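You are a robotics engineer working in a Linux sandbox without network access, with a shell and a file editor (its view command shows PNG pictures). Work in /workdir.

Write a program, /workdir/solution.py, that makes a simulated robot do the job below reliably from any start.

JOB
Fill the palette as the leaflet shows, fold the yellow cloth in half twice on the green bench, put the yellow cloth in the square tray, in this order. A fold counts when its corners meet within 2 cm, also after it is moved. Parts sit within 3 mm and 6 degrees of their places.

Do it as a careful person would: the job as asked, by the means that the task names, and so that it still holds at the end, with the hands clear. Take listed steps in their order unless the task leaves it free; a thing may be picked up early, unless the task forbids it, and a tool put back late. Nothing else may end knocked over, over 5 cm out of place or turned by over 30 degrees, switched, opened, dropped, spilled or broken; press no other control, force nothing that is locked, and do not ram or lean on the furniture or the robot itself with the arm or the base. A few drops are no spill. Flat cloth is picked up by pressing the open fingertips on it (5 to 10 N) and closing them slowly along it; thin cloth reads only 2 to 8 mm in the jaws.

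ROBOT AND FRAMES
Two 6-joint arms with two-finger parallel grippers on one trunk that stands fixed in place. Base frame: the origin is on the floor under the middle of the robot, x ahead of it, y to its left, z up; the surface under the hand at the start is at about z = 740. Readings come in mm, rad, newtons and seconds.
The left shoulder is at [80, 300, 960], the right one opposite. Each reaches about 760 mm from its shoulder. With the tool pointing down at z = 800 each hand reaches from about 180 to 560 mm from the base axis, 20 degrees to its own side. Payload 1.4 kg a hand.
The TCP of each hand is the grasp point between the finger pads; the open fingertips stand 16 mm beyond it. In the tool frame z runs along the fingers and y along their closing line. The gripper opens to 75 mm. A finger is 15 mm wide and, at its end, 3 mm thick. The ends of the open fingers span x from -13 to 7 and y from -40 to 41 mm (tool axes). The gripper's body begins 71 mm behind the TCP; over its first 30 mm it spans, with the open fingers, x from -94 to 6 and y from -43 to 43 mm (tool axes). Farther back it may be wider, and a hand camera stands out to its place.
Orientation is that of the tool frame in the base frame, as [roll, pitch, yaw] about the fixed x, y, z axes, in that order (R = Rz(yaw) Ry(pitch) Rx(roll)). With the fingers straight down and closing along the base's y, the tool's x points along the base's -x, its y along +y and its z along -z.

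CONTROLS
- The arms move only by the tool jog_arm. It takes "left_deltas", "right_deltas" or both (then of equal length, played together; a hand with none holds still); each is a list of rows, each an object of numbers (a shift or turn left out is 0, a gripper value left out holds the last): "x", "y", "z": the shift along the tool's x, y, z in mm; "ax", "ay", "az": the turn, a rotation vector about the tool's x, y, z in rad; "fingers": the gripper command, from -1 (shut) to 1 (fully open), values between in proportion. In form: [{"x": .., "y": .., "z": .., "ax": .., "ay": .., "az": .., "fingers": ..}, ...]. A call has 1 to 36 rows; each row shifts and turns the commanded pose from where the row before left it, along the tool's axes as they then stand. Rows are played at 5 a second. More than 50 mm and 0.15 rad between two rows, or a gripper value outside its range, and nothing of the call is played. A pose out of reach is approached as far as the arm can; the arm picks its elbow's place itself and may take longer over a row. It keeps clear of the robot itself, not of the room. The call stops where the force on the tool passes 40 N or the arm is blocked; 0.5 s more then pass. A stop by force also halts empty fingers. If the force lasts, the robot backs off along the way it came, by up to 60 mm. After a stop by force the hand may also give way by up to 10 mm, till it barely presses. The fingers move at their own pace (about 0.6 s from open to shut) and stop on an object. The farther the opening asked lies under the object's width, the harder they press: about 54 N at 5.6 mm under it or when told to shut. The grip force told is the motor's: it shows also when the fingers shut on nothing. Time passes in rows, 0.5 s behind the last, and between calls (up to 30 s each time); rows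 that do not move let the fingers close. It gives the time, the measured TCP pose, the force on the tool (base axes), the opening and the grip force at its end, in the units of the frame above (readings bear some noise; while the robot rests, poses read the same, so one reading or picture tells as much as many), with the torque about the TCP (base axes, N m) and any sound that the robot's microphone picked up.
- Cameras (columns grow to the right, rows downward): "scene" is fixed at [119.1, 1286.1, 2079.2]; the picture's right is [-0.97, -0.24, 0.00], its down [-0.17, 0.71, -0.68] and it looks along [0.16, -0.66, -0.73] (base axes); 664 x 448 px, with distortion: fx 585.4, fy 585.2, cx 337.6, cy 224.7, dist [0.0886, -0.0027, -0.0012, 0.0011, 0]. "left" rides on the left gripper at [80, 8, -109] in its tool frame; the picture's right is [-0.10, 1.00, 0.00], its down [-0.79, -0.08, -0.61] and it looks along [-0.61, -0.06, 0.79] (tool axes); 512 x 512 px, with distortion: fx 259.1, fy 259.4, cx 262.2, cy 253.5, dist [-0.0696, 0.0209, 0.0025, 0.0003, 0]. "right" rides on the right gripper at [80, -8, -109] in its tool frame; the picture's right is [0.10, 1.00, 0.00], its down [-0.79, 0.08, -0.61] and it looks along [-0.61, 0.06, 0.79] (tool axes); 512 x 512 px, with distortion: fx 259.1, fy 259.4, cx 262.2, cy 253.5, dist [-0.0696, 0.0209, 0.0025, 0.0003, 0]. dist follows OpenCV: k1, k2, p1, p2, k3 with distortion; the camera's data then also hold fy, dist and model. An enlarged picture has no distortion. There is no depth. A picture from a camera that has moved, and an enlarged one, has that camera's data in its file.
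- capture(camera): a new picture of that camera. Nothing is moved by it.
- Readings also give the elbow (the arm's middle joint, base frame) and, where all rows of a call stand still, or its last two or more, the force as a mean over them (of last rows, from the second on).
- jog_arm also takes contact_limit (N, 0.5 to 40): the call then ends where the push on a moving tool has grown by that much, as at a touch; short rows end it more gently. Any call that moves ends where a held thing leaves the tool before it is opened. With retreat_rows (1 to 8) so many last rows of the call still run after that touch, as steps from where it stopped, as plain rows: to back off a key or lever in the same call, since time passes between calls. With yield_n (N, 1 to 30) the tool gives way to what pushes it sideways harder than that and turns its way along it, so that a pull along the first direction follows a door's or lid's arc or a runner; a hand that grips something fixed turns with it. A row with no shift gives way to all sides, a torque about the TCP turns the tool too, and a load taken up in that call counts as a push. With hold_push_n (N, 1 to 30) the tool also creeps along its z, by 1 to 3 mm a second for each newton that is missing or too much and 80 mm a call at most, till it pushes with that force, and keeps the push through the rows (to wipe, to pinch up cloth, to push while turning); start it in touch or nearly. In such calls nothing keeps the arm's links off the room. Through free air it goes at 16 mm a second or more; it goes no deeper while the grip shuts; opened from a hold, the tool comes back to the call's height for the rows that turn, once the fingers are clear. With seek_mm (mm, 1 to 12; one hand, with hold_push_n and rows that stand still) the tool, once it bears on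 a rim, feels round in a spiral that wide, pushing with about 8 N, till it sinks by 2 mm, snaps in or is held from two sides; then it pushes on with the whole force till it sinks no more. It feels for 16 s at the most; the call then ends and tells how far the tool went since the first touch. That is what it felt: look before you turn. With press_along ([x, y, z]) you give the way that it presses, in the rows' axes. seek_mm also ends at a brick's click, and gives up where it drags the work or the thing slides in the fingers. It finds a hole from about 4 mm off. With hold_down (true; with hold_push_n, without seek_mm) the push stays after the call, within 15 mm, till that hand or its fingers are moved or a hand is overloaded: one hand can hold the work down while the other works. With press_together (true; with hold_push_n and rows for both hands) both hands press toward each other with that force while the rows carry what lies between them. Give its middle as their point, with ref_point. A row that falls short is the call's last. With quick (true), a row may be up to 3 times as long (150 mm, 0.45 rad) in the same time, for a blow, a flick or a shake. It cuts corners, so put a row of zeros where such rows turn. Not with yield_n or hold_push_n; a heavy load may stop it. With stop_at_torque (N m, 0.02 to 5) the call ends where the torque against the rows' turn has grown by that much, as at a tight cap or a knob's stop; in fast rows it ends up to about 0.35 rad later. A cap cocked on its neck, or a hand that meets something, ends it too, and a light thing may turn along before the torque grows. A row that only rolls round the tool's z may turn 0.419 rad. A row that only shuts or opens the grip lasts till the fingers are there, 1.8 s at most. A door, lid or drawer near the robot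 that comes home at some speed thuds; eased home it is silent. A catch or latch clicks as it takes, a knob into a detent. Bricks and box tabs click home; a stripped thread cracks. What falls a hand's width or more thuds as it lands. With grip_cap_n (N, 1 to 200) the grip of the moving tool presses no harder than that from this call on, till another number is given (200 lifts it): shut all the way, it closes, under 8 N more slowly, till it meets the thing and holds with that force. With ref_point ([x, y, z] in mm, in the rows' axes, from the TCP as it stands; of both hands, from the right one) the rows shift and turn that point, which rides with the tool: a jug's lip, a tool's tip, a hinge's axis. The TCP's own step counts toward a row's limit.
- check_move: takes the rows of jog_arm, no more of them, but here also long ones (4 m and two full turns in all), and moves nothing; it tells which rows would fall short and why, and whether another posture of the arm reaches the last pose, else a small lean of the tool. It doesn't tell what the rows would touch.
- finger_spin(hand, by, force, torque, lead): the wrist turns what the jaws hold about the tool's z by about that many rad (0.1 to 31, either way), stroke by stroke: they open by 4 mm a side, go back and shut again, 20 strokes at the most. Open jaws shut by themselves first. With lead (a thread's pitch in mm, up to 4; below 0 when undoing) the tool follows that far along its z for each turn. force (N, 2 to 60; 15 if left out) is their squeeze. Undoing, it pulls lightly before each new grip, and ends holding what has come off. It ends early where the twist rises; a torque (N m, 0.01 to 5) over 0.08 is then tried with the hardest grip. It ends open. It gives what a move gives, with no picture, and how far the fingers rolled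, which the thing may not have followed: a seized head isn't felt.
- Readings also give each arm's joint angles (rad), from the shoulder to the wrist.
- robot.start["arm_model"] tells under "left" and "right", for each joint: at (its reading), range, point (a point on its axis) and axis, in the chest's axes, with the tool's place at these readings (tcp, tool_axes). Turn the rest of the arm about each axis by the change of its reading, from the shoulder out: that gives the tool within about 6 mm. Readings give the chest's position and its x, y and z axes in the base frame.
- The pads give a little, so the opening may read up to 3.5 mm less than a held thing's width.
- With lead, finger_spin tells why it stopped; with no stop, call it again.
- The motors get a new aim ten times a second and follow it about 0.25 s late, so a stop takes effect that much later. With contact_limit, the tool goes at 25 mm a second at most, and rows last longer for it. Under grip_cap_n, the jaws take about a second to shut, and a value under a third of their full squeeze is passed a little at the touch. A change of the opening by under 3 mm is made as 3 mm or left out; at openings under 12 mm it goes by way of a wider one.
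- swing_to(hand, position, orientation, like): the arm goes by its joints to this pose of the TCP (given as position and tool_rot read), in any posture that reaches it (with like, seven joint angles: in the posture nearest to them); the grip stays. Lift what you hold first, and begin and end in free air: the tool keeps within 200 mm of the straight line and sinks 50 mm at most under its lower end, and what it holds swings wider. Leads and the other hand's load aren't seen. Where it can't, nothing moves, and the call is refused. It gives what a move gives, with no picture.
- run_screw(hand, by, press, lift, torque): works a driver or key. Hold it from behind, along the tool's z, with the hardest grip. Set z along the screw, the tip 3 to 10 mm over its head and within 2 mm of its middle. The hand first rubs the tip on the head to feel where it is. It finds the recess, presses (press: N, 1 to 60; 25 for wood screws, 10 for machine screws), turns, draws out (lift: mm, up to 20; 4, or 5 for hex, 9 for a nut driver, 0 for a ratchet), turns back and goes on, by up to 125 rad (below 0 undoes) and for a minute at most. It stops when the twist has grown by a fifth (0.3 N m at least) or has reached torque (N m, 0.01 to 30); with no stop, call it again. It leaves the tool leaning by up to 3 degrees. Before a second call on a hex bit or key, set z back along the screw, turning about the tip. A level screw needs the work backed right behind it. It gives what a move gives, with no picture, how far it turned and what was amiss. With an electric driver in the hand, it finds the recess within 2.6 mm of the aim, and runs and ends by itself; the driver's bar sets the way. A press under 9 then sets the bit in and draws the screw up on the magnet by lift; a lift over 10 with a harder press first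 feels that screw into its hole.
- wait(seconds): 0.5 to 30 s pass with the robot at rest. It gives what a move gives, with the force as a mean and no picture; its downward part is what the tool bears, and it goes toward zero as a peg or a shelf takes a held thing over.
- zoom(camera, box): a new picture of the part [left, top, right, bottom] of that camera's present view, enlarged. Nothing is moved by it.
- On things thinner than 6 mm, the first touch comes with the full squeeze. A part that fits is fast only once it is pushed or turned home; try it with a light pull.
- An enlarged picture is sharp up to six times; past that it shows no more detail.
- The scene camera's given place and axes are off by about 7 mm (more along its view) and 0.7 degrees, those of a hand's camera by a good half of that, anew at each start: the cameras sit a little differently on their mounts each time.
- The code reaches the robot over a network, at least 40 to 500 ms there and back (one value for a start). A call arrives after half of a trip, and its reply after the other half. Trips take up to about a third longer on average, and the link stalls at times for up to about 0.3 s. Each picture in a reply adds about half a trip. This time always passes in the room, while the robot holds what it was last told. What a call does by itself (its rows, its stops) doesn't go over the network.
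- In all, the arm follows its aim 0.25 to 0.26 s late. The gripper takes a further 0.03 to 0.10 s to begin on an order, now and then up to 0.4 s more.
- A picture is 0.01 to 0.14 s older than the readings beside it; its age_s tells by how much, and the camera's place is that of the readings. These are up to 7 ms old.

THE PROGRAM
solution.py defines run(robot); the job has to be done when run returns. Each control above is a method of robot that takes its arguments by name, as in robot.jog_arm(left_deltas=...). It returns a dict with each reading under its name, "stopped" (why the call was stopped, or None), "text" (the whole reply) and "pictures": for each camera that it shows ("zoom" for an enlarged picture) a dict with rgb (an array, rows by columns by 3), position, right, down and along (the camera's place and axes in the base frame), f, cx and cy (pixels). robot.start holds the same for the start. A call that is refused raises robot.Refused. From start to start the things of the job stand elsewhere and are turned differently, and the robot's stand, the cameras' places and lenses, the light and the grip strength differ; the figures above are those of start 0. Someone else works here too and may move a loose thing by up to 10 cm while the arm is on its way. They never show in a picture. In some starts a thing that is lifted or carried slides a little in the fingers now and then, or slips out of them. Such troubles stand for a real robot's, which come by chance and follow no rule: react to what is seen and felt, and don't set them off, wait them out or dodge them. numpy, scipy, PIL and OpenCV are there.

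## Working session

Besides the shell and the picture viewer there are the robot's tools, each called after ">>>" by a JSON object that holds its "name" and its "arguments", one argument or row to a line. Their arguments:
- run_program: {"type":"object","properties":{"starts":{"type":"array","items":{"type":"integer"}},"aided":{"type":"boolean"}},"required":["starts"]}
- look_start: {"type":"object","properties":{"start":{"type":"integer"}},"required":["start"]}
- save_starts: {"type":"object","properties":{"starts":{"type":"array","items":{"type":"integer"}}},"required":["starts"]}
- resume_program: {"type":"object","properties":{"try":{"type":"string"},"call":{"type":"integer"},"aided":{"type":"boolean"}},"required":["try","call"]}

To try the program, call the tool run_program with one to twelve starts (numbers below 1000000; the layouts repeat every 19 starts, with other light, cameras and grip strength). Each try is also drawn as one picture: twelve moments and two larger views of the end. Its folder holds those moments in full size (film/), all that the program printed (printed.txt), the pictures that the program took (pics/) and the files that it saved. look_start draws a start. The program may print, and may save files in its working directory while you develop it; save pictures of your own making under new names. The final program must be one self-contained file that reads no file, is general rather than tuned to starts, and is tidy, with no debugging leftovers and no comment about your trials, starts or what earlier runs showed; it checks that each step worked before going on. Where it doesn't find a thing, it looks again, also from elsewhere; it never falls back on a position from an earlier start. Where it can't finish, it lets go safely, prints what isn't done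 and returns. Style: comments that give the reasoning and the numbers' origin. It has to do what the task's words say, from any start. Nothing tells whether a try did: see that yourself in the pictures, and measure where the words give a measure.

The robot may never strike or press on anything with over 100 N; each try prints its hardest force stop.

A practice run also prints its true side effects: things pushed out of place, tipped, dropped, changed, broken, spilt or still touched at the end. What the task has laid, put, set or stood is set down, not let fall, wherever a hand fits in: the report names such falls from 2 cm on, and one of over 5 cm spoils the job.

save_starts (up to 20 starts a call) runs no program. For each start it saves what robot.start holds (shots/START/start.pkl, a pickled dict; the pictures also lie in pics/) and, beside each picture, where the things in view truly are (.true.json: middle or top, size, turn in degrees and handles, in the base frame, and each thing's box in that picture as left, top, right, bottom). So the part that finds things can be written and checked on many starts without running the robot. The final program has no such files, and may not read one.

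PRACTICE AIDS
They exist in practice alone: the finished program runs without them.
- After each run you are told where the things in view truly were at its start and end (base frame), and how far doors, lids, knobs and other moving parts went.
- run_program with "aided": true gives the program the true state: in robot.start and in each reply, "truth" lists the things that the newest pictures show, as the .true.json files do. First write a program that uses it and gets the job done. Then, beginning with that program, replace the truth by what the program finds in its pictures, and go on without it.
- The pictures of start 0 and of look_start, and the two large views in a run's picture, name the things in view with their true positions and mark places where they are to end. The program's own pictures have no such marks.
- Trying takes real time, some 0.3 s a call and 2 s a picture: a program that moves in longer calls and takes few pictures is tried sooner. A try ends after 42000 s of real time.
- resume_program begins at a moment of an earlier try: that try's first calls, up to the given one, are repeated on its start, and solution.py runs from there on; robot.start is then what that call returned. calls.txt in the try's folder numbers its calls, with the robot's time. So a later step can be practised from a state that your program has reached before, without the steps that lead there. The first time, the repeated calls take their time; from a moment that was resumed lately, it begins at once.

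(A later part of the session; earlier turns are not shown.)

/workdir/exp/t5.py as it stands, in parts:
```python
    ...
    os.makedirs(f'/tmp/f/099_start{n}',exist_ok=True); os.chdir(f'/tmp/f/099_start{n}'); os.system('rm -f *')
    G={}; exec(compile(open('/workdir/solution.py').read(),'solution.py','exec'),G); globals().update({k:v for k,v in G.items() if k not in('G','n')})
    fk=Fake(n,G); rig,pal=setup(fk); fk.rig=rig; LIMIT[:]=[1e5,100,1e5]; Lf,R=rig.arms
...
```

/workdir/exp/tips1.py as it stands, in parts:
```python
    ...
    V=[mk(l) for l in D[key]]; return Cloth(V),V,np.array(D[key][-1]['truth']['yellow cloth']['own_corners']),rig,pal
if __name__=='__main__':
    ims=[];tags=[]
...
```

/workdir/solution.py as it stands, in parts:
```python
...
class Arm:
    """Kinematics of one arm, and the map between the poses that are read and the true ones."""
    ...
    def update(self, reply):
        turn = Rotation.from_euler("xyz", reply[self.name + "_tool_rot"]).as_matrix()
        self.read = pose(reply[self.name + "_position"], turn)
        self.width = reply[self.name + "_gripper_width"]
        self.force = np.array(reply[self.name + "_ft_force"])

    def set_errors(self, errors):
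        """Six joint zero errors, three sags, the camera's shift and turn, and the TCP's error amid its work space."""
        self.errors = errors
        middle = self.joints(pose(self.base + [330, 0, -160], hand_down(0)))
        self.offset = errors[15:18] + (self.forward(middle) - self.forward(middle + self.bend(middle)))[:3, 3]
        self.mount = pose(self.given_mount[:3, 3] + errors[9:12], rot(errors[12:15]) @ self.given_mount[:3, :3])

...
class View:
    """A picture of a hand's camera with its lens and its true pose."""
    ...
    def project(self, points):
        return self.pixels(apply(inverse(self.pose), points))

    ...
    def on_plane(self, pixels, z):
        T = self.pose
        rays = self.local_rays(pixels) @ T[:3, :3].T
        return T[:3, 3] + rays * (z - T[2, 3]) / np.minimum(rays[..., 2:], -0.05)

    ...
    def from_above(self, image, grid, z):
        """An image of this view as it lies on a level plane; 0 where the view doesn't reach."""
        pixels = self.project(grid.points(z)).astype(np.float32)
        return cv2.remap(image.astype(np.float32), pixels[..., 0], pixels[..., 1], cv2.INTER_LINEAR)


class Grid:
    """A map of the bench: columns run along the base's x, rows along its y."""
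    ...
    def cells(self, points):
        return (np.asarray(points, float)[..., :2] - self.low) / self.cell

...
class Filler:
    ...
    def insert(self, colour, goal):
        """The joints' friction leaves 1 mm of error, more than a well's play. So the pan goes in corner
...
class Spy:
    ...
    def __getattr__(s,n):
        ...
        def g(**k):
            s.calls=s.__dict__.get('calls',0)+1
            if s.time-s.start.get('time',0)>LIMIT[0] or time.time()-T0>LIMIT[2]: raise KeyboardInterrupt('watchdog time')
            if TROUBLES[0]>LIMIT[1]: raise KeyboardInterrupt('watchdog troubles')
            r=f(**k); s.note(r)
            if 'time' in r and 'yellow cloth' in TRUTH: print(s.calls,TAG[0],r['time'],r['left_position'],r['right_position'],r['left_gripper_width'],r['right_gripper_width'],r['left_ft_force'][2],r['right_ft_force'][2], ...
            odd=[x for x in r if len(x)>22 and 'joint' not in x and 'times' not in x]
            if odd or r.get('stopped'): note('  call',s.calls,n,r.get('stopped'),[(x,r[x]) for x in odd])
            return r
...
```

```bash
cd /workdir && head -3 exp/e19.py; ls runs/034_start0; grep -n "hold_push" runs/034_start0/calls.txt | cut -c1-300 | tail -8; tail -5 runs/034_start0/calls.txt | cut -c1-400; grep -n " fold2 " runs/034_start0/trace.txt | head -20 | cut -c1-250
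```

```text
ORDER=[0,2,4,6,7,9,10,12,14,19,21,28]; N=ORDER.index(START) if START in ORDER else 0
FOLLOW=[1.0,1.0,0.4][N%3]; DEV_ALONG=[30,42][N//2%2]; DEV_RISE=[12,32][N%2]
def DEV_HEM(corners):
calls.txt
film
film.png
log.pkl
notes.txt
pics
printed.txt
solution.py
state.pkl
trace.txt
223 292.4 s zoom
224 293.7 s jog_arm
225 294.8 s wait
226 294.8 s zoom
227 295.0 s zoom
140:174 fold2 226.8 [313.0, -82.7, 866.4] [447.8, -264.4, 872.8] 39.9 39.9 -0.3 -0.4 [[266.0, 163.0, 746.0], [286.0, -129.0, 743.0], [286.0, -127.0, 741.0], [286.0, 184.0, 752.0]]
141:175 fold2 227.8 [314.0, -129.4, 803.3] [448.1, -264.3, 873.0] 39.9 39.9 0.4 0.1 [[266.0, 163.0, 746.0], [286.0, -129.0, 743.0], [286.0, -127.0, 741.0], [286.0, 184.0, 752.0]]
142:176 fold2 228.9 [314.2, -129.7, 803.5] [448.1, -264.1, 872.9] 39.9 39.9 -0.5 -0.6 [[266.0, 163.0, 746.0], [286.0, -129.0, 743.0], [286.0, -127.0, 741.0], [286.0, 184.0, 752.0]]
143:178 fold2 230.1 [317.9, -126.4, 766.3] [448.1, -264.2, 872.9] 39.9 39.9 1.2 -0.6 [[266.0, 163.0, 746.0], [286.0, -129.0, 743.0], [286.0, -127.0, 741.0], [286.0, 184.0, 752.0]]
144:179 fold2 231.3 [317.3, -127.2, 762.2] [448.1, -264.2, 872.9] 39.9 39.9 5.1 -0.2 [[266.0, 163.0, 746.0], [286.0, -129.0, 744.0], [286.0, -127.0, 741.0], [286.0, 184.0, 752.0]]
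145:180 fold2 233.3 [317.7, -127.0, 761.8] [448.2, -264.2, 872.9] 39.9 39.9 8.2 0.1 [[266.0, 163.0, 746.0], [286.0, -129.0, 744.0], [286.0, -127.0, 741.0], [286.0, 184.0, 752.0]]
146:181 fold2 236.5 [321.7, -124.5, 762.1] [448.2, -264.2, 872.9] 2.4 39.9 9.7 -0.3 [[256.0, 149.0, 746.0], [298.0, -145.0, 741.0], [294.0, -134.0, 741.0], [282.0, 171.0, 752.0]]
147:182 fold2 240.3 [324.9, -95.8, 757.7] [448.3, -264.2, 872.9] 2.1 39.9 1.3 0.0 [[256.0, 149.0, 746.0], [302.0, -120.0, 764.0], [293.0, -119.0, 744.0], [282.0, 171.0, 752.0]]
148:183 fold2 241.7 [325.0, -95.6, 757.7] [417.2, -128.1, 811.5] 2.1 37.1 1.2 0.1 [[256.0, 149.0, 746.0], [302.0, -120.0, 764.0], [293.0, -119.0, 744.0], [282.0, 171.0, 752.0]]
149:184 fold2 242.8 [325.0, -95.6, 757.7] [418.1, -127.8, 811.5] 2.1 37.1 2.2 0.4 [[256.0, 149.0, 746.0], [302.0, -120.0, 764.0], [293.0, -119.0, 744.0], [282.0, 171.0, 752.0]]
150:185 fold2 243.9 [325.0, -95.6, 757.6] [418.1, -127.8, 811.5] 2.1 37.1 2.1 -0.8 [[256.0, 149.0, 746.0], [302.0, -120.0, 764.0], [293.0, -119.0, 744.0], [282.0, 171.0, 752.0]]
151:187 fold2 245.0 [325.0, -95.6, 757.6] [405.7, -124.9, 774.1] 2.1 37.1 2.0 -1.3 [[256.0, 149.0, 746.0], [302.0, -120.0, 764.0], [293.0, -119.0, 744.0], [282.0, 171.0, 752.0]]
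152:188 fold2 245.8 [325.0, -95.5, 757.6] [403.1, -124.4, 772.0] 2.1 37.1 2.7 -0.9 [[256.0, 149.0, 746.0], [302.0, -120.0, 764.0], [293.0, -119.0, 744.0], [282.0, 171.0, 752.0]]
153:189 fold2 246.7 [325.0, -95.5, 757.6] [403.0, -123.2, 771.9] 2.1 37.1 1.6 0.0 [[256.0, 149.0, 746.0], [302.0, -120.0, 764.0], [293.0, -119.0, 744.0], [282.0, 171.0, 752.0]]
154:190 fold2 247.7 [325.0, -95.5, 757.6] [402.4, -122.7, 773.5] 2.1 37.1 2.3 0.4 [[256.0, 149.0, 746.0], [302.0, -120.0, 764.0], [293.0, -119.0, 744.0], [282.0, 171.0, 752.0]]
155:191 fold2 248.7 [325.0, -95.5, 757.6] [405.0, -122.6, 765.8] 2.1 37.1 1.2 1.1 [[256.0, 149.0, 746.0], [302.0, -120.0, 764.0], [293.0, -119.0, 743.0], [282.0, 171.0, 752.0]]
156:192 fold2 250.7 [325.0, -95.4, 757.6] [405.6, -121.7, 765.2] 2.1 37.1 1.1 5.7 [[256.0, 149.0, 746.0], [302.0, -120.0, 764.0], [293.0, -119.0, 743.0], [282.0, 171.0, 752.0]]
157:193 fold2 253.7 [325.0, -95.4, 757.5] [401.0, -108.7, 765.8] 2.1 2.4 2.6 10.2 [[259.0, 154.0, 746.0], [304.0, -120.0, 766.0], [296.0, -119.0, 741.0], [289.0, 173.0, 752.0]]
158:194 fold2 254.7 [325.0, -95.4, 757.5] [397.6, -98.3, 767.1] 2.1 2.4 2.3 1.9 [[259.0, 154.0, 746.0], [304.0, -119.0, 766.0], [296.0, -119.0, 741.0], [289.0, 173.0, 752.0]]
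159:195 fold2 255.9 [322.9, -73.8, 796.7] [400.0, -81.4, 817.8] 2.1 2.4 -0.8 0.1 [[259.0, 154.0, 746.0], [302.0, -98.0, 807.0], [317.0, -132.0, 745.0], [289.0, 173.0, 752.0]]
```

```bash
cd /workdir && ls runs | sed 's/_start.*//' | sort -u | tr '\n' ' '; for d in runs/032_*; do echo == $d; cat $d/notes.txt | cut -c1-230 | head -40; done
```

```text
002 003 004 005 006 009 010 011 012 013 014 015 016 017 018 019 020 021 022 023 024 025 026 027 028 029 030 031 032 033 034 == runs/032_start21
START [[293, 165, 750], [282, -145, 746], [273, -149, 741], [285, 160, 755]] d [ 11  11 305 310 310 315] 0.51 762.0
TRIAL right [ 303.6 -154.   740. ] [ 306.4 -148.2  741.5] open 40 force 9 h 2 top 12 follow 0.0 lean 0.05 yaw -1 log 0
    pressed slid [-1.5  1.3 -0.8] tilt 2.7 w 39.8 F [-1.4 -1.   9.4] [[0, 0, 0], [-8, 0, -3], [0, 0, 0], [0, 0, 0]] log 1
    shut slid [-1.1  4.3 -0.8] tilt 4.5 w 23.7 F [-0.1 -1.2 11.1] [[-1, -3, 0], [-8, 5, 3], [3, 1, 2], [0, -3, 1]] log 1
    shut slid [-1.3  4.8 -0.7] tilt 7.4 w 13.0 F [ 0.2 -0.5 10.2] [[-2, -8, 0], [-6, 6, 7], [4, 5, 2], [-2, -8, 1]] log 2
    shut slid [-1.6  5.4 -1.1] tilt 13.1 w 4.4 F [ 0.4 -2.6 11.2] [[-4, -14, -1], [-4, 5, -1], [2, 17, 0], [-5, -13, 1]] log 3
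    up slid [-5.1  6.8 22. ] tilt 12.6 w 4.2 F [ 1.   0.  -1.1] [[-5, -15, -1], [-9, 7, 21], [-2, 20, 21], [-5, -15, 1]] log 3
    held [[26, -9, 9], [28, -2, 16]]
    after [[288, 150, 749], [270, -155, 753], [272, -153, 744], [280, 145, 756]] d [  9  12 298 300 303 306] 0.49 762.0
TRIAL right [ 408.8 -155.9  740. ] [ 409.2 -166.9  741.5] open 40 force 9 h 2 top 12 follow 0.0 lean 0.05 yaw -1 log 4
    pressed slid [-0.3 -0.8 -2.4] tilt 2.5 w 40.3 F [-2.4 -0.4  7.7] [[0, 0, 0], [-1, 0, -1], [0, 0, 0], [0, 0, 0]] log 5
    shut slid [-0.3 -0.5 -2.8] tilt 5.0 w 18.5 F [ 0.5 -0.2 10. ] [[7, -7, 1], [0, -16, -12], [-1, -16, -3], [6, -7, 1]] log 5
    shut slid [-0.1  0.8 -2.8] tilt 12.8 w 2.9 F [-0.9 -1.4  9.8] [[11, -16, 0], [11, -25, -12], [8, -26, -3], [10, -16, 0]] log 6
    up slid [-3.   4.  11.2] tilt 12.3 w 2.9 F [ 0.2 -0.4 -1.4] [[11, -16, 0], [12, -25, -12], [8, -26, -3], [10, -16, 0]] log 6
    held []
    after [[299, 133, 749], [273, -177, 744], [273, -175, 741], [290, 129, 756]] d [  4  12 305 307 309 311] 0.51 761.0
TRIAL left [309.4 168.2 740. ] [311.9 128.9 741.5] open 40 force 9 h 2 top 12 follow 0.0 lean 0.05 yaw -1 log 7
    pressed slid [ 1.9 -1.6  3.5] tilt 2.8 w 39.8 F [-0.4  2.4  9. ] [[-3, -6, 10], [0, 0, 0], [0, 0, 0], [-3, 1, -3]] log 8
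    shut slid [ 2.8 -5.9  3.5] tilt 5.0 w 24.4 F [0.6 1.2 9.7] [[0, -11, 18], [1, 0, 0], [0, 0, 0], [5, -6, 7]] log 8
    shut slid [ 2.5 -9.4  3.6] tilt 8.1 w 13.0 F [ 0.8  0.2 11.1] [[3, -23, 26], [-1, 2, -1], [-1, 2, 0], [6, -17, 14]] log 9
    shut slid [ 2.5 -9.3  4.2] tilt 14.0 w 3.6 F [0.7 0.3 9.6] [[0, -19, 25], [-3, 12, -1], [-3, 11, 0], [9, -14, 15]] log 10
    up slid [-1.8 -8.1 17.1] tilt 12.3 w 3.1 F [-0.6  0.3 -0.9] [[-4, -17, 38], [-4, 17, -1], [-4, 16, 0], [5, -12, 27]] log 10
    held [[12, 1, -15], [12, 3, -11]]
    after [[285, 134, 753], [269, -160, 743], [269, -160, 741], [282, 138, 750]] d [  2   6 295 295 298 298] 0.49 759.0
```

```bash
cd /workdir && cat exp/showtag.py | head -20; python3 exp/showtag.py 034 "stack=[0,1];square=[0]" 6 300 0 6 9 19 21 2 7 28
```

```text
import sys,glob,pickle
sys.path.insert(0,'/workdir/exp'); from sheet import sheet
# showtag.py RUNNO "tag:slice,..." cols size starts
ims=[];tags=[]
for s in sys.argv[5].split(','):
    L=pickle.load(open(f'/workdir/runs/{int(sys.argv[1]):03d}_start{s}/log.pkl','rb'))
    for part in sys.argv[2].split(';'):
        tag,ids=part.split('=')
        have=[i for i,l in enumerate(L) if l['tag']==tag]
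        for k in eval(ids):
            if -len(have)<=k<len(have): i=have[k]; ims.append(L[i]['pic']['rgb'][:,:,::-1]); tags.append(f"s{s} {i} {L[i]['cam'][0]} {tag}")
sheet(ims,int(sys.argv[3]),int(sys.argv[4]),tags=tags)
```

```bash
cd /workdir && python3 exp/showtag.py 034 "stack=[0,1];square=[0]" 6 300 0,6,9,19,21,2,7,28
```

```text
(no output)
```

View /workdir/v/a.png

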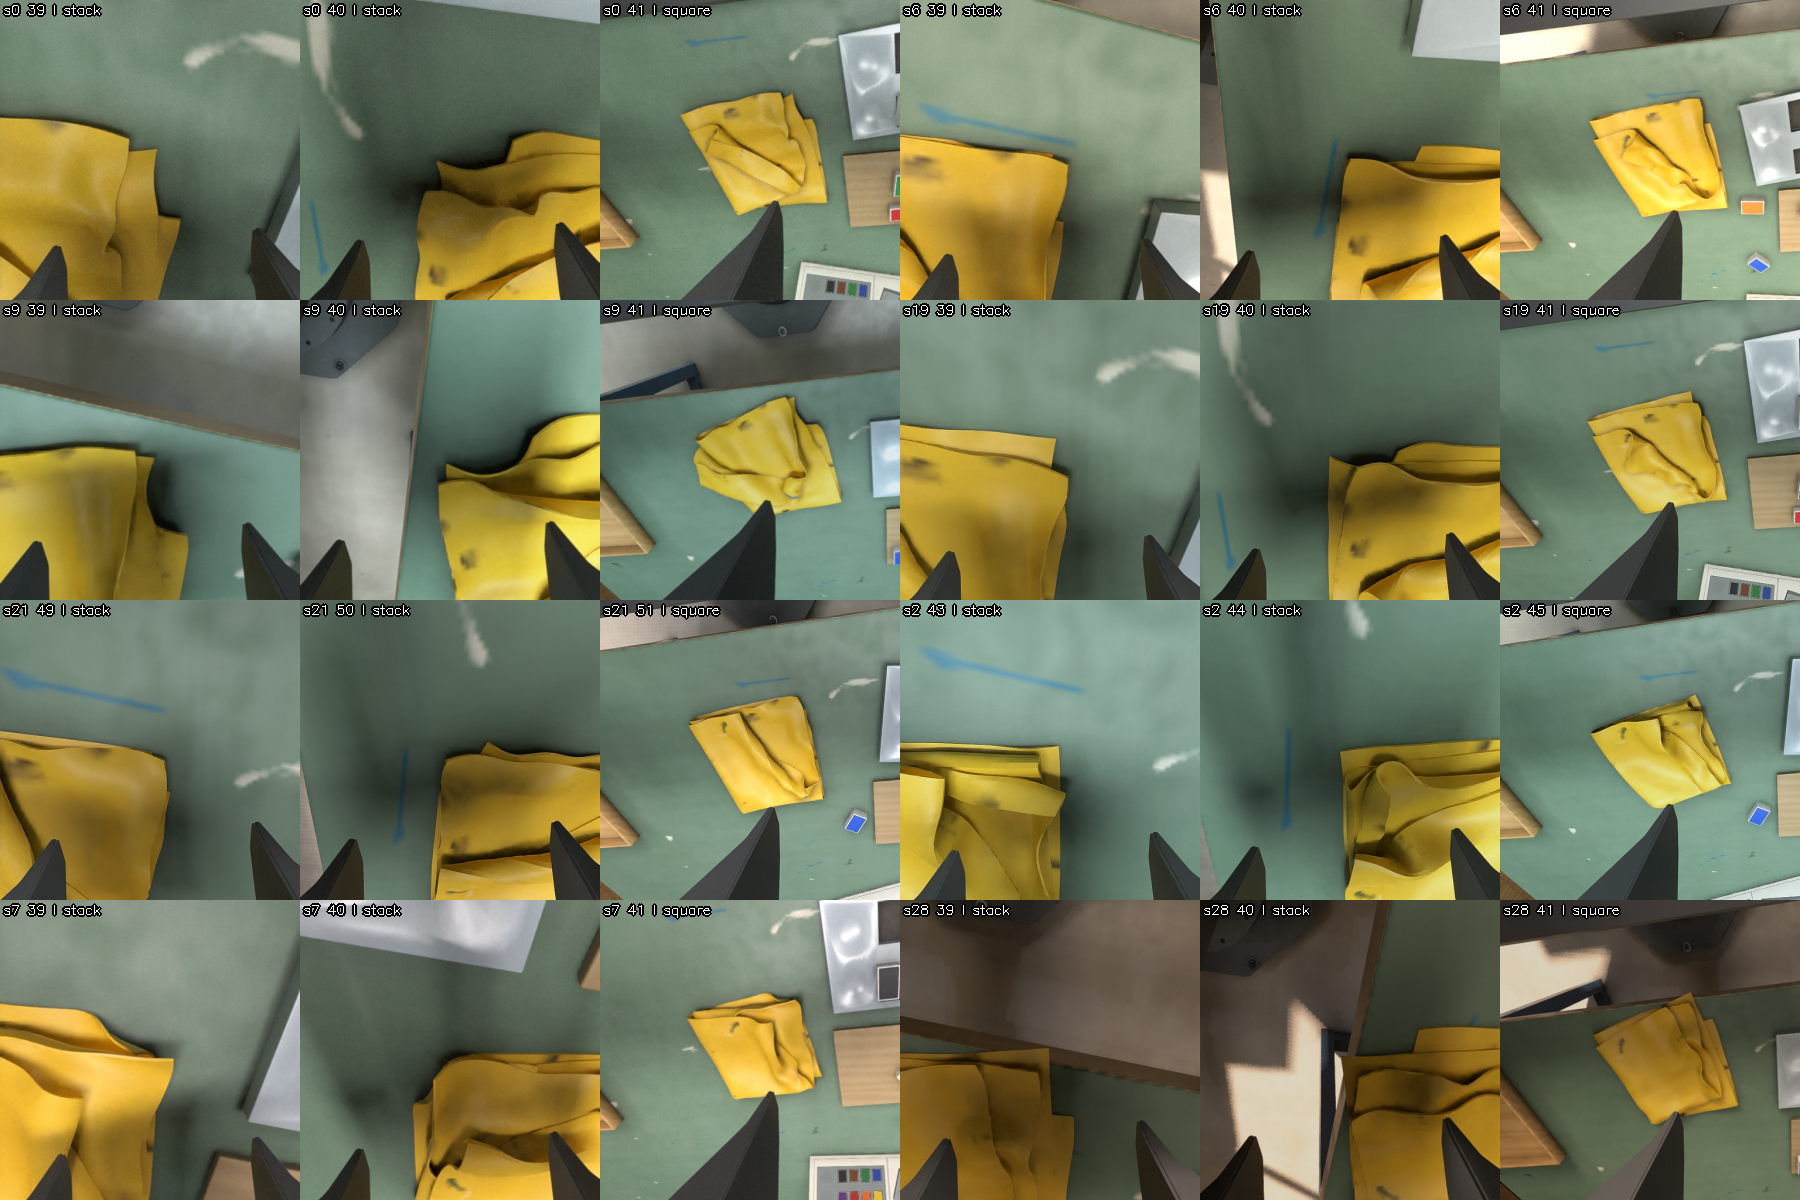

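```bash
cd /workdir && for d in runs/030_* runs/031_*; do echo == $d; cat $d/notes.txt | cut -c1-200 | head -40; done; for s in 13 14 10 19 21 28 4 7; do echo "== $s"; grep -E "PAIR|NEAR|half|hem|DROPPED|  tips|TROUBLE|area" runs/034_start$s/notes.txt | cut -c1-200 | head -40; done
```

```text
== runs/030_start21
START [[293, 165, 750], [282, -145, 746], [273, -149, 741], [285, 160, 755]] d [ 11  11 305 310 310 315] 0.51 762.0
TRIAL left [ 277.5 -150.9  740. ] [26.  -0.5  0. ] open 40 force 9 tilt 2.5 lean 0.4
    over slid [-2.4 -8.6 29. ] tilt 0.0 w 39.8 F [ 2.9 -0.8 17.2] [[0, 0, 0], [0, 0, 0], [0, 0, 0], [0, 0, 0]] log 1
  call 9 jog_arm stopped in row 6 (left hand): the arm was blocked (hand on the robot's body); the commanded pose is now the measured one [('stopped in row 6 (left hand)', "the arm was blocked (hand o
    down slid [-8.9 -8.9 29.8] tilt -1.1 w 39.8 F [ 0.7 -1.5  0.4] [[0, 0, 0], [0, 0, 0], [0, 0, 0], [0, 0, 0]] log 1
  call 10 jog_arm None [('left hand out of reach, approached as far as the arm can', "row 4 (row 4: the arm would meet the robot's body; short by 0.0 mm and 0.0 rad)")]
    pressed slid [ -3.9 -12.8  26.8] tilt -2.0 w 39.8 F [ 1.2 -0.5  4.8] [[0, 0, 0], [0, 0, 0], [0, 0, 0], [0, 0, 0]] log 1
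    level slid [-5.2 -6.5 24.4] tilt 3.0 w 39.8 F [ 2.6 -2.2  5.6] [[0, 0, 0], [0, 0, 0], [0, 0, 0], [0, 0, 0]] log 2
    shut slid [-6.3 -8.1 22.7] tilt 2.6 w 25.7 F [1.2 0.3 6.4] [[0, 0, 0], [0, 0, -1], [0, 0, 0], [0, 0, 0]] log 2
  call 15 jog_arm None [('left hand out of reach, approached as far as the arm can', "row 1 (row 1: the arm would meet the robot's body; short by 0.0 mm and 0.0 rad)")]
    shut slid [-6.4 -8.2 22.6] tilt 2.6 w 20.8 F [2.4 2.3 7.3] [[0, 0, 0], [0, 0, -1], [0, 0, 0], [0, 0, 0]] log 3
    shut slid [-7.3 -8.7 21.3] tilt 2.3 w 0.0 F [2.5 1.5 8.7] [[0, 0, 0], [-1, 0, -3], [-1, 0, 0], [0, 0, 0]] log 4
  call 19 jog_arm None [('left hand out of reach, approached as far as the arm can', "row 1 (row 1: the arm would meet the robot's body; short by 8.0 mm and 0.0 rad)")]
== runs/031_start21
START [[293, 165, 750], [282, -145, 746], [273, -149, 741], [285, 160, 755]] d [ 11  11 305 310 310 315] 0.51 762.0
TRIAL left [ 274.8 -151.8  740. ] [26.  -0.5  0. ] open 40 force 9 tilt 3.0 lean 0.07
== 13
  area 0.27 True [246.  164.9 246.  164.9] call 53 log 16 t 57.1
NEAR False
PAIR 0 1 [(True, 1.5, 3, 4), (False, 1.5, 2, 5)]
  half 125 154
  area 0.78 True [297.9 296.7 297.9 296.7] call 94 log 22 t 115.2
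NEAR False
PAIR 0 -1 [(True, 1.5, 0, 2), (True, 1.3, 1, 51)]
  half 103 133
  area 0.97 True [314.7 316.3 314.7 316.3] call 143 log 32 t 180.8
NEAR False
PAIR 0 1 [(True, 1.3, 3, 4), (True, 1.5, 2, 6)]
  half 130 129
  area 1.03 True [318.2 319.8 318.2 319.8] call 185 log 38 t 246.4
NEAR True
PAIR 0 -1 [(True, 1.0, 0, 4), (True, 1.0, 1, 3)]
  half 134 133
   hem [(array([288. , 204.1, 755.5]), array([ 0. , -2.9,  0.5])), (array([ 281.4, -105.1,  744.6]), array([ 1.4, -0.1, -1.4]))] log 42
   tips [array([319.3, 180.9, 780.2]), array([313.1, -82.4, 780.3])]
DROPPED [[253, 201, 742], [263, -101, 741], [280, -105, 744], [281, 207, 741]] d [ 18  29 302 307 309 312] 0.52 757.0
  area 0.53 True [320.8 168.  320.8 168. ] call 240 log 50 t 318.9
   tips [array([303.9, 162.4, 772.7]), array([375.1, 152.2, 769.5])]
  area 0.30 True [170.3 180.3 170.3 180.3] call 310 log 63 t 424.5
   tips [ 364.3 -346.4  763.7] tray [ 364. -288.  745.] [363.0, -285.0, 755.0] w 6.6
== 14
  area 0.28 True [252.5 153.3 252.5 153.3] call 53 log 16 t 59.1
NEAR False
PAIR 0 1 [(True, 1.5, 3, 5), (False, 1.4, 2, 6)]
TROUBLE the cloth isn't where it was [('take', 1927), ('catch', 1906)]
  area 0.28 True [254.4 167.  254.4 167. ] call 85 log 22 t 103.0
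NEAR False
PAIR 3 1 [(True, 1.5, 3, 6), (False, 0.7, 1, 53)]
  half 149 154
  area 0.38 True [324.3 161.4 324.3 161.4] call 141 log 32 t 182.0
NEAR False
PAIR 0 1 [(True, 1.4, 3, 27), (False, 0.2, 1, 63)]
  half 96 154
  area 0.51 True [288.5 266.4 288.5 266.4] call 195 log 39 t 277.4
NEAR False
PAIR 0 -1 [(True, 1.5, 0, 4), (False, 0.6, 1, 85)]
  half 137 154
  area 0.64 True [273.6 308.8 273.6 308.8] call 243 log 49 t 361.2
NEAR False
PAIR 0 1 [(False, 0.4, 3, 4), (True, 1.0, 2, 32)]
  half 144 154
== 10
  area 0.25 True [258.6 140.6 258.6 140.6] call 66 log 16 t 86.9
NEAR False
PAIR 1 -1 [(False, 0.6, 0, 18), (False, 1.4, 1, 43)]
  half 132 154
  area 0.50 True [316. 214. 316. 214.] call 120 log 26 t 164.9
NEAR False
PAIR 0 1 [(True, 1.5, 3, 3), (True, 1.0, 2, 21)]
  half 130 130
  area 0.72 True [321.3 243.8 321.3 243.8] call 161 log 32 t 231.9
NEAR False
PAIR 0 -1 [(True, 1.5, 0, 2), (True, 1.0, 1, 80)]
  half 136 136
  no hem
  no hem
  no hem
  area 0.65 True [323.7 261.3 323.7 261.3] call 239 log 48 t 334.3
NEAR False
PAIR 0 1 [(True, 1.1, 3, 6), (True, 1.5, 2, 4)]
  half 128 130
  area 0.93 True [319.5 285.4 319.5 285.4] call 277 log 54 t 393.6
NEAR False
PAIR 0 -1 [(True, 1.5, 0, 2), (False, 0.4, 1, 27)]
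  half 119 154
== 19
  area 0.29 True [254.5 151.2 254.5 151.2] call 67 log 16 t 106.6
NEAR False
PAIR 0 1 [(True, 1.5, 3, 3), (False, 1.1, 2, 11)]
  half 135 154
  area 1.02 True [316.1 321.6 316.1 321.6] call 111 log 22 t 187.9
NEAR True
PAIR 0 -1 [(True, 1.0, 0, 5), (True, 1.0, 1, 1)]
  half 133 132
   hem [(array([290.2, 171.7, 759.3]), array([4.2, 3.7, 4.3])), (array([ 281. , -135.4,  740.2]), array([-1. ,  2.6, -2.8]))] log 26
   tips [array([319. , 147.5, 771.7]), array([ 311.1, -113.6,  772.3])]
DROPPED [[256, 162, 742], [279, -141, 743], [281, -137, 742], [285, 169, 754]] d [  5  32 300 304 306 310] 0.51 758.0
  area 0.54 True [323.2 165.  323.2 165. ] call 168 log 34 t 285.0
   tips [array([308.8, 114.7, 771.3]), array([387.4, 109.9, 772.9])]
  area 0.29 True [166.9 171.7 166.9 171.7] call 226 log 45 t 382.0
== 21
  area 0.28 True [249.9 148.  249.9 148. ] call 62 log 16 t 78.2
NEAR False
PAIR 0 -1 [(True, 1.5, 3, 3), (False, 0.6, 1, 62)]
  half 151 154
  area 0.41 True [375.2 177.7 375.2 177.7] call 118 log 26 t 155.0
NEAR False
PAIR 0 1 [(False, 0.7, 3, 6), (True, 1.5, 2, 6)]
  half 130 154
  area 1.01 True [308. 326. 308. 326.] call 162 log 32 t 218.9
NEAR True
PAIR 0 -1 [(True, 1.0, 0, 2), (True, 1.0, 1, 3)]
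  half 129 132
   hem [(array([279.9, 174.9, 749.2]), array([-2.1, -3.1,  0.2])), (array([ 274.7, -126.9,  739.9]), array([ 1.7, -0.9, -2.1]))] log 36
   tips [array([309.9, 151.6, 780.4]), array([ 304.7, -104.1,  780.2])]
DROPPED [[259, 168, 744], [283, -131, 741], [273, -126, 742], [281, 180, 745]] d [ 11  25 294 300 306 311] 0.51 757.0
  area 0.54 True [325.5 166.1 325.5 166.1] call 220 log 44 t 310.3
   tips [array([306.2, 139.1, 763.4]), array([376.9, 132.6, 761.8])]
  area 0.27 True [160.6 167.2 160.6 167.2] call 277 log 55 t 390.4
== 28
  area 0.26 True [168.9 229.  168.9 229. ] call 61 log 16 t 84.9
NEAR False
PAIR 0 1 [(True, 1.5, 3, 7), (False, 1.3, 2, 7)]
  half 134 154
  area 1.00 True [313.  320.2 313.  320.2] call 104 log 22 t 154.3
NEAR True
PAIR 0 -1 [(True, 1.0, 0, 4), (True, 1.0, 1, 2)]
  half 132 132
   hem [(array([269.9, 167.5, 741.7]), array([ 0.9, -1.5,  0.7])), (array([ 276.1, -137.8,  736.7]), array([-1.9,  2.2, -4.3]))] log 26
   tips [array([299.2, 146.1, 764.5]), array([ 304.4, -115.1,  763.5])]
DROPPED [[253, 165, 741], [282, -142, 746], [277, -140, 741], [269, 169, 741]] d [  7  16 306 308 309 311] 0.51 758.0
  area 0.55 True [323.6 166.2 323.6 166.2] call 164 log 34 t 240.4
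   tips [array([287.9,  99.8, 765.3]), array([361.1,  98.2, 762.7])]
  area 0.31 True [176.7 179.9 176.7 179.9] call 215 log 45 t 331.2
   tips [ 379.8 -364.   762.9] tray [ 382. -306.  745.] [380.0, -304.0, 755.0] w 7.9
== 4
  area 0.24 True [163.9 243.9 163.9 243.9] call 57 log 16 t 72.0
NEAR False
PAIR 0 -1 [(True, 1.3, 0, 40), (False, 1.5, 1, 38)]
  half 126 154
  area 0.58 True [294.8 216.8 294.8 216.8] call 107 log 26 t 153.6
NEAR False
PAIR 0 1 [(False, 0.4, 3, 48), (True, 1.5, 2, 33)]
TROUBLE the cloth isn't where it was [('take', 1927), ('catch', 1906)]
  area 0.58 True [295.7 216.8 295.7 216.8] call 124 log 31 t 175.0
NEAR False
PAIR 0 1 [(False, 0.6, 3, 14), (True, 1.5, 2, 33)]
  half 143 154
  area 0.94 True [315.9 297.1 315.9 297.1] call 165 log 37 t 248.5
NEAR True
PAIR 0 -1 [(True, 1.0, 0, 14), (True, 1.0, 1, 1)]
  half 130 131
   hem [(array([275.1, 117.1, 744.6]), array([ 0.1, -1.9,  0.6])), (array([ 281.5, -191.5,  744.9]), array([1.5, 0.5, 3.9]))] log 41
   tips [array([305.8,  92.1, 772.1]), array([ 311.6, -165.5,  772.2])]
DROPPED [[281, 116, 767], [261, -188, 741], [279, -192, 741], [274, 120, 742]] d [ 18  26 306 308 309 312] 0.49 769.0
  area 0.52 True [320. 162. 320. 162.] call 224 log 49 t 332.2
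   tips [array([313.2,  59.5, 764.9]), array([385.7,  49. , 764.4])]
  area 0.27 True [158.6 174.7 158.6 174.7] call 296 log 62 t 450.1
== 7
  area 0.29 True [145.8 254.1 145.8 254.1] call 64 log 16 t 102.7
NEAR False
PAIR 0 1 [(True, 1.5, 3, 4), (False, 0.9, 2, 12)]
  half 124 154
  area 0.85 True [288. 318. 288. 318.] call 110 log 22 t 181.1
NEAR False
PAIR 0 -1 [(True, 1.5, 0, 2), (True, 1.5, 1, 4)]
  half 128 128
   hem [(array([299.1, 179.4, 759.7]), array([7.1, 5.4, 1.7])), (array([ 281.9, -128.1,  740.5]), array([ 0.9, -2.1, -0.5]))] log 26
   tips [array([327.9, 151.7, 779.5]), array([ 312.9, -104.9,  779.3])]
DROPPED [[314, 179, 744], [274, -115, 741], [281, -125, 741], [292, 174, 758]] d [ 12  27 290 297 300 306] 0.46 771.0
  area 0.47 True [322. 158. 322. 158.] call 169 log 34 t 279.5
   tips [array([349.9, 131.8, 763.2]), array([405.4, 126.6, 764. ])]
  area 0.26 True [164.1 162.2 164.1 162.2] call 225 log 45 t 375.4
   tips [ 366.4 -371.   763.5] tray [ 367. -312.  745.] [363.0, -309.0, 755.0] w 6.2
```

```bash
cd /workdir && python3 exp/showtag.py 034 "fold1=[0,1,2,3,4,5,6,7]" 8 240 6,28,19,13,9
```

```text
(no output)
```

View /workdir/v/a.png

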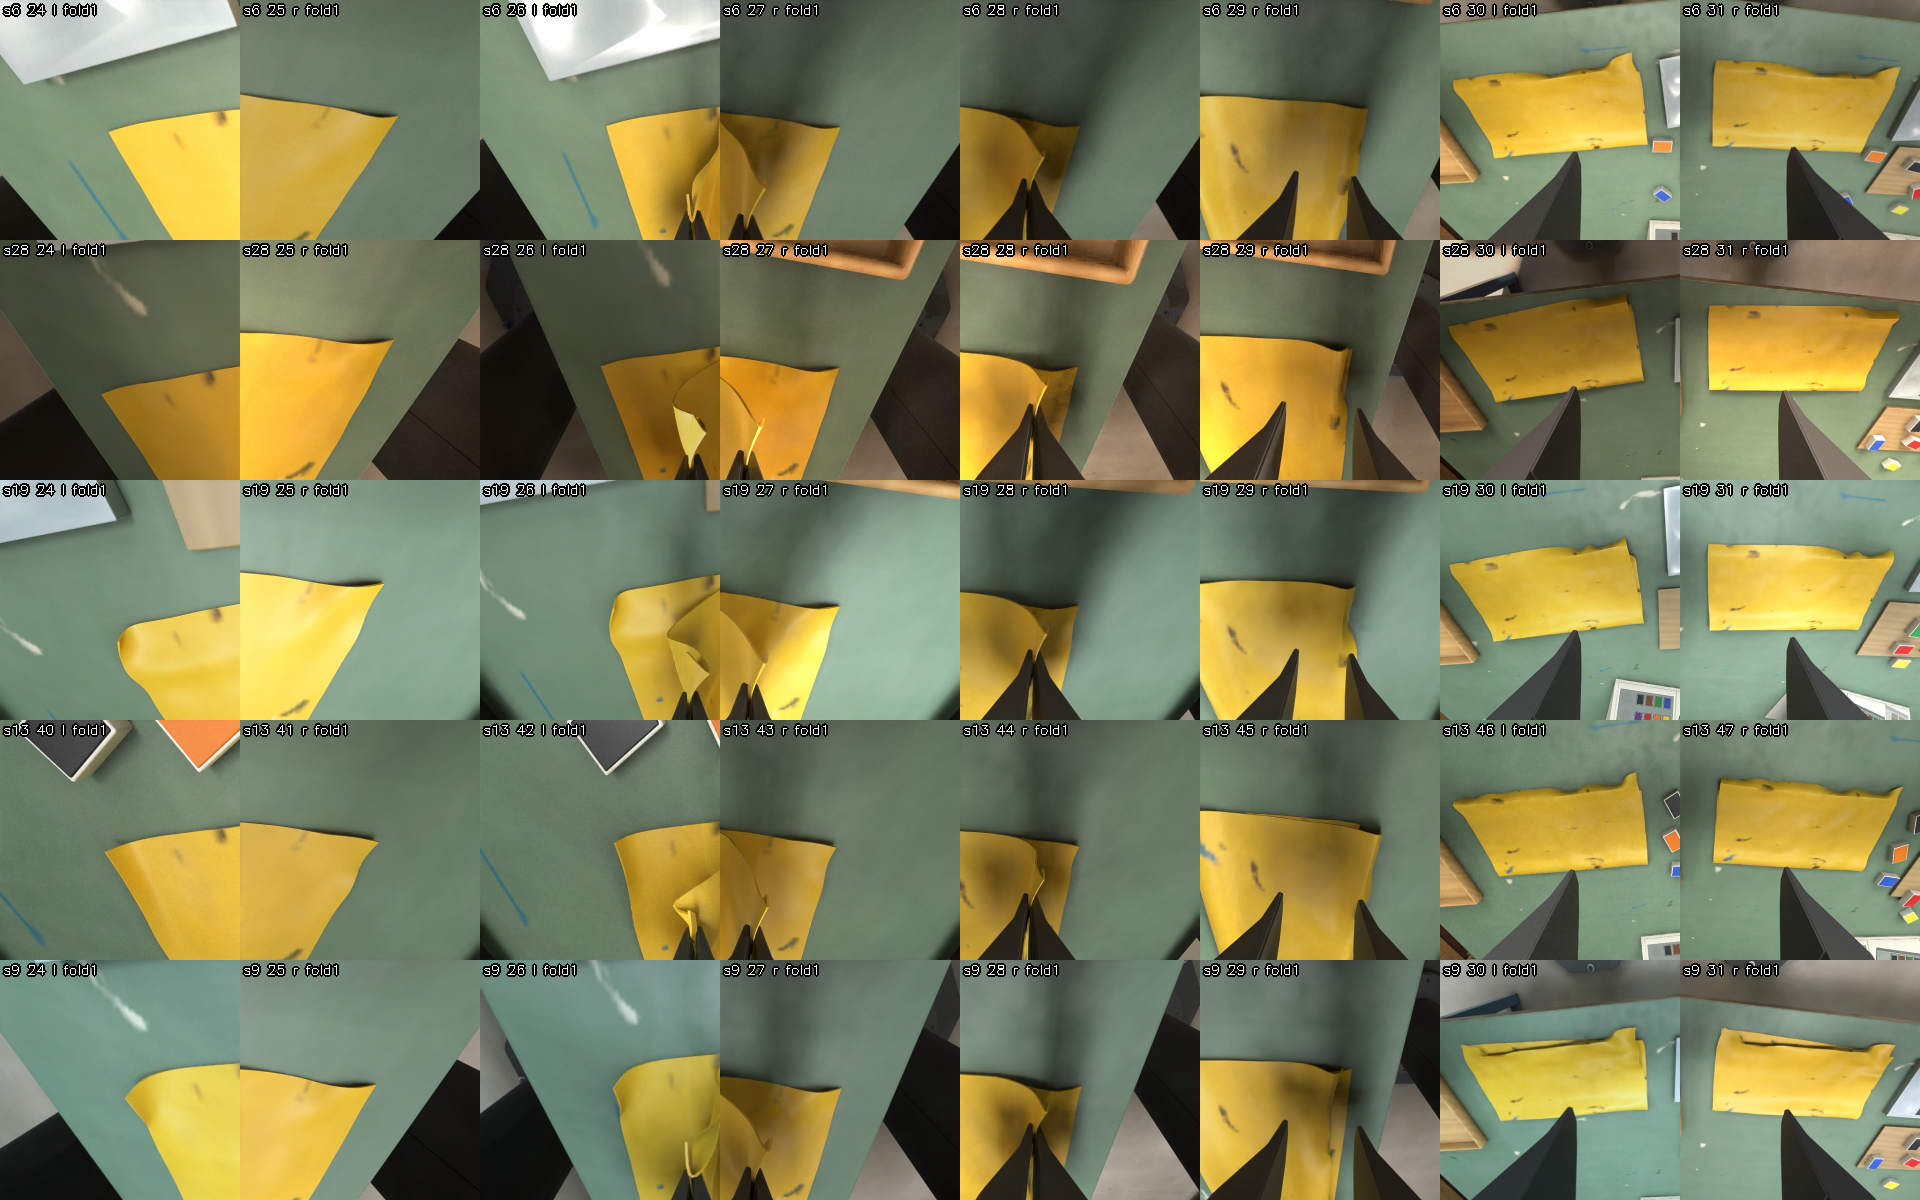

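```bash
cd /workdir && cat > exp/ortho.py <<'E'
"ortho.py RUNNO tag ids x0 x1 y0 y1 cell cols starts : rectified views with true corners (up = toward the robot's far side)"
import sys,pickle,os; sys.path.insert(0,'/workdir/exp')
import numpy as np,cv2
G={}; exec(compile(open('/workdir/solution.py').read(),'solution.py','exec'),G); globals().update(G)
def load(run,s):
    L=pickle.load(open(f'/workdir/runs/{int(run):03d}_start{s}/log.pkl','rb')); st=pickle.load(open(f'/workdir/shots/{s}/start.pkl','rb'))
    arms={n:Arm(n,st) for n in ('left','right')}
    def mk(l):
        a=arms[l['cam']]; a.given_mount=l['given']; a.set_errors(l['errors']); a.white_balance=l['wb']; a.read=l['read']; a.width=l['width']; return View(l['pic'],a)
    return L,mk
def ortho(v,l,box,cell,z=744,marks=True):
    g=Grid(box[::2],box[1::2],cell); im=v.from_above(v.rgb,g,z).astype('u1')[:,:,::-1].copy()
    if marks:
        for i,c in enumerate(l['truth']['yellow cloth']['own_corners']):
            p=g.cells(v.on_plane(v.project(np.array(c,float)),z)); cv2.circle(im,tuple(int(x) for x in p),3,[(255,0,0),(0,0,255),(255,0,255),(255,255,255)][i],1)
    return np.ascontiguousarray(im.transpose(1,0,2)[::-1,::-1])
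if __name__=='__main__':
    run_,tag,ids,x0,x1,y0,y1,cell,cols,starts=sys.argv[1:]; ims=[]
    for s in starts.split(','):
        L,mk=load(run_,s); have=[i for i,l in enumerate(L) if l['tag']==tag and l['cam']!='scene']
        for k in eval(ids):
            if -len(have)<=k<len(have):
                l=L[have[k]]; im=ortho(mk(l),l,np.array([x0,x1,y0,y1],float),float(cell)); cv2.putText(im,f's{s} {have[k]} {l["cam"][0]}',(3,14),0,.5,(255,255,255),1); ims.append(im)
    c=int(cols); ims+=[ims[0]*0]*(-len(ims)%c); cv2.imwrite('/workdir/v/a.png',np.vstack([np.hstack(ims[i:i+c]) for i in range(0,len(ims),c)]))
E
python3 exp/ortho.py 034 fold1 "[-4,-1]" 235 455 -165 215 0.42 2 6,28,19,13
```

```text
(no output)
```

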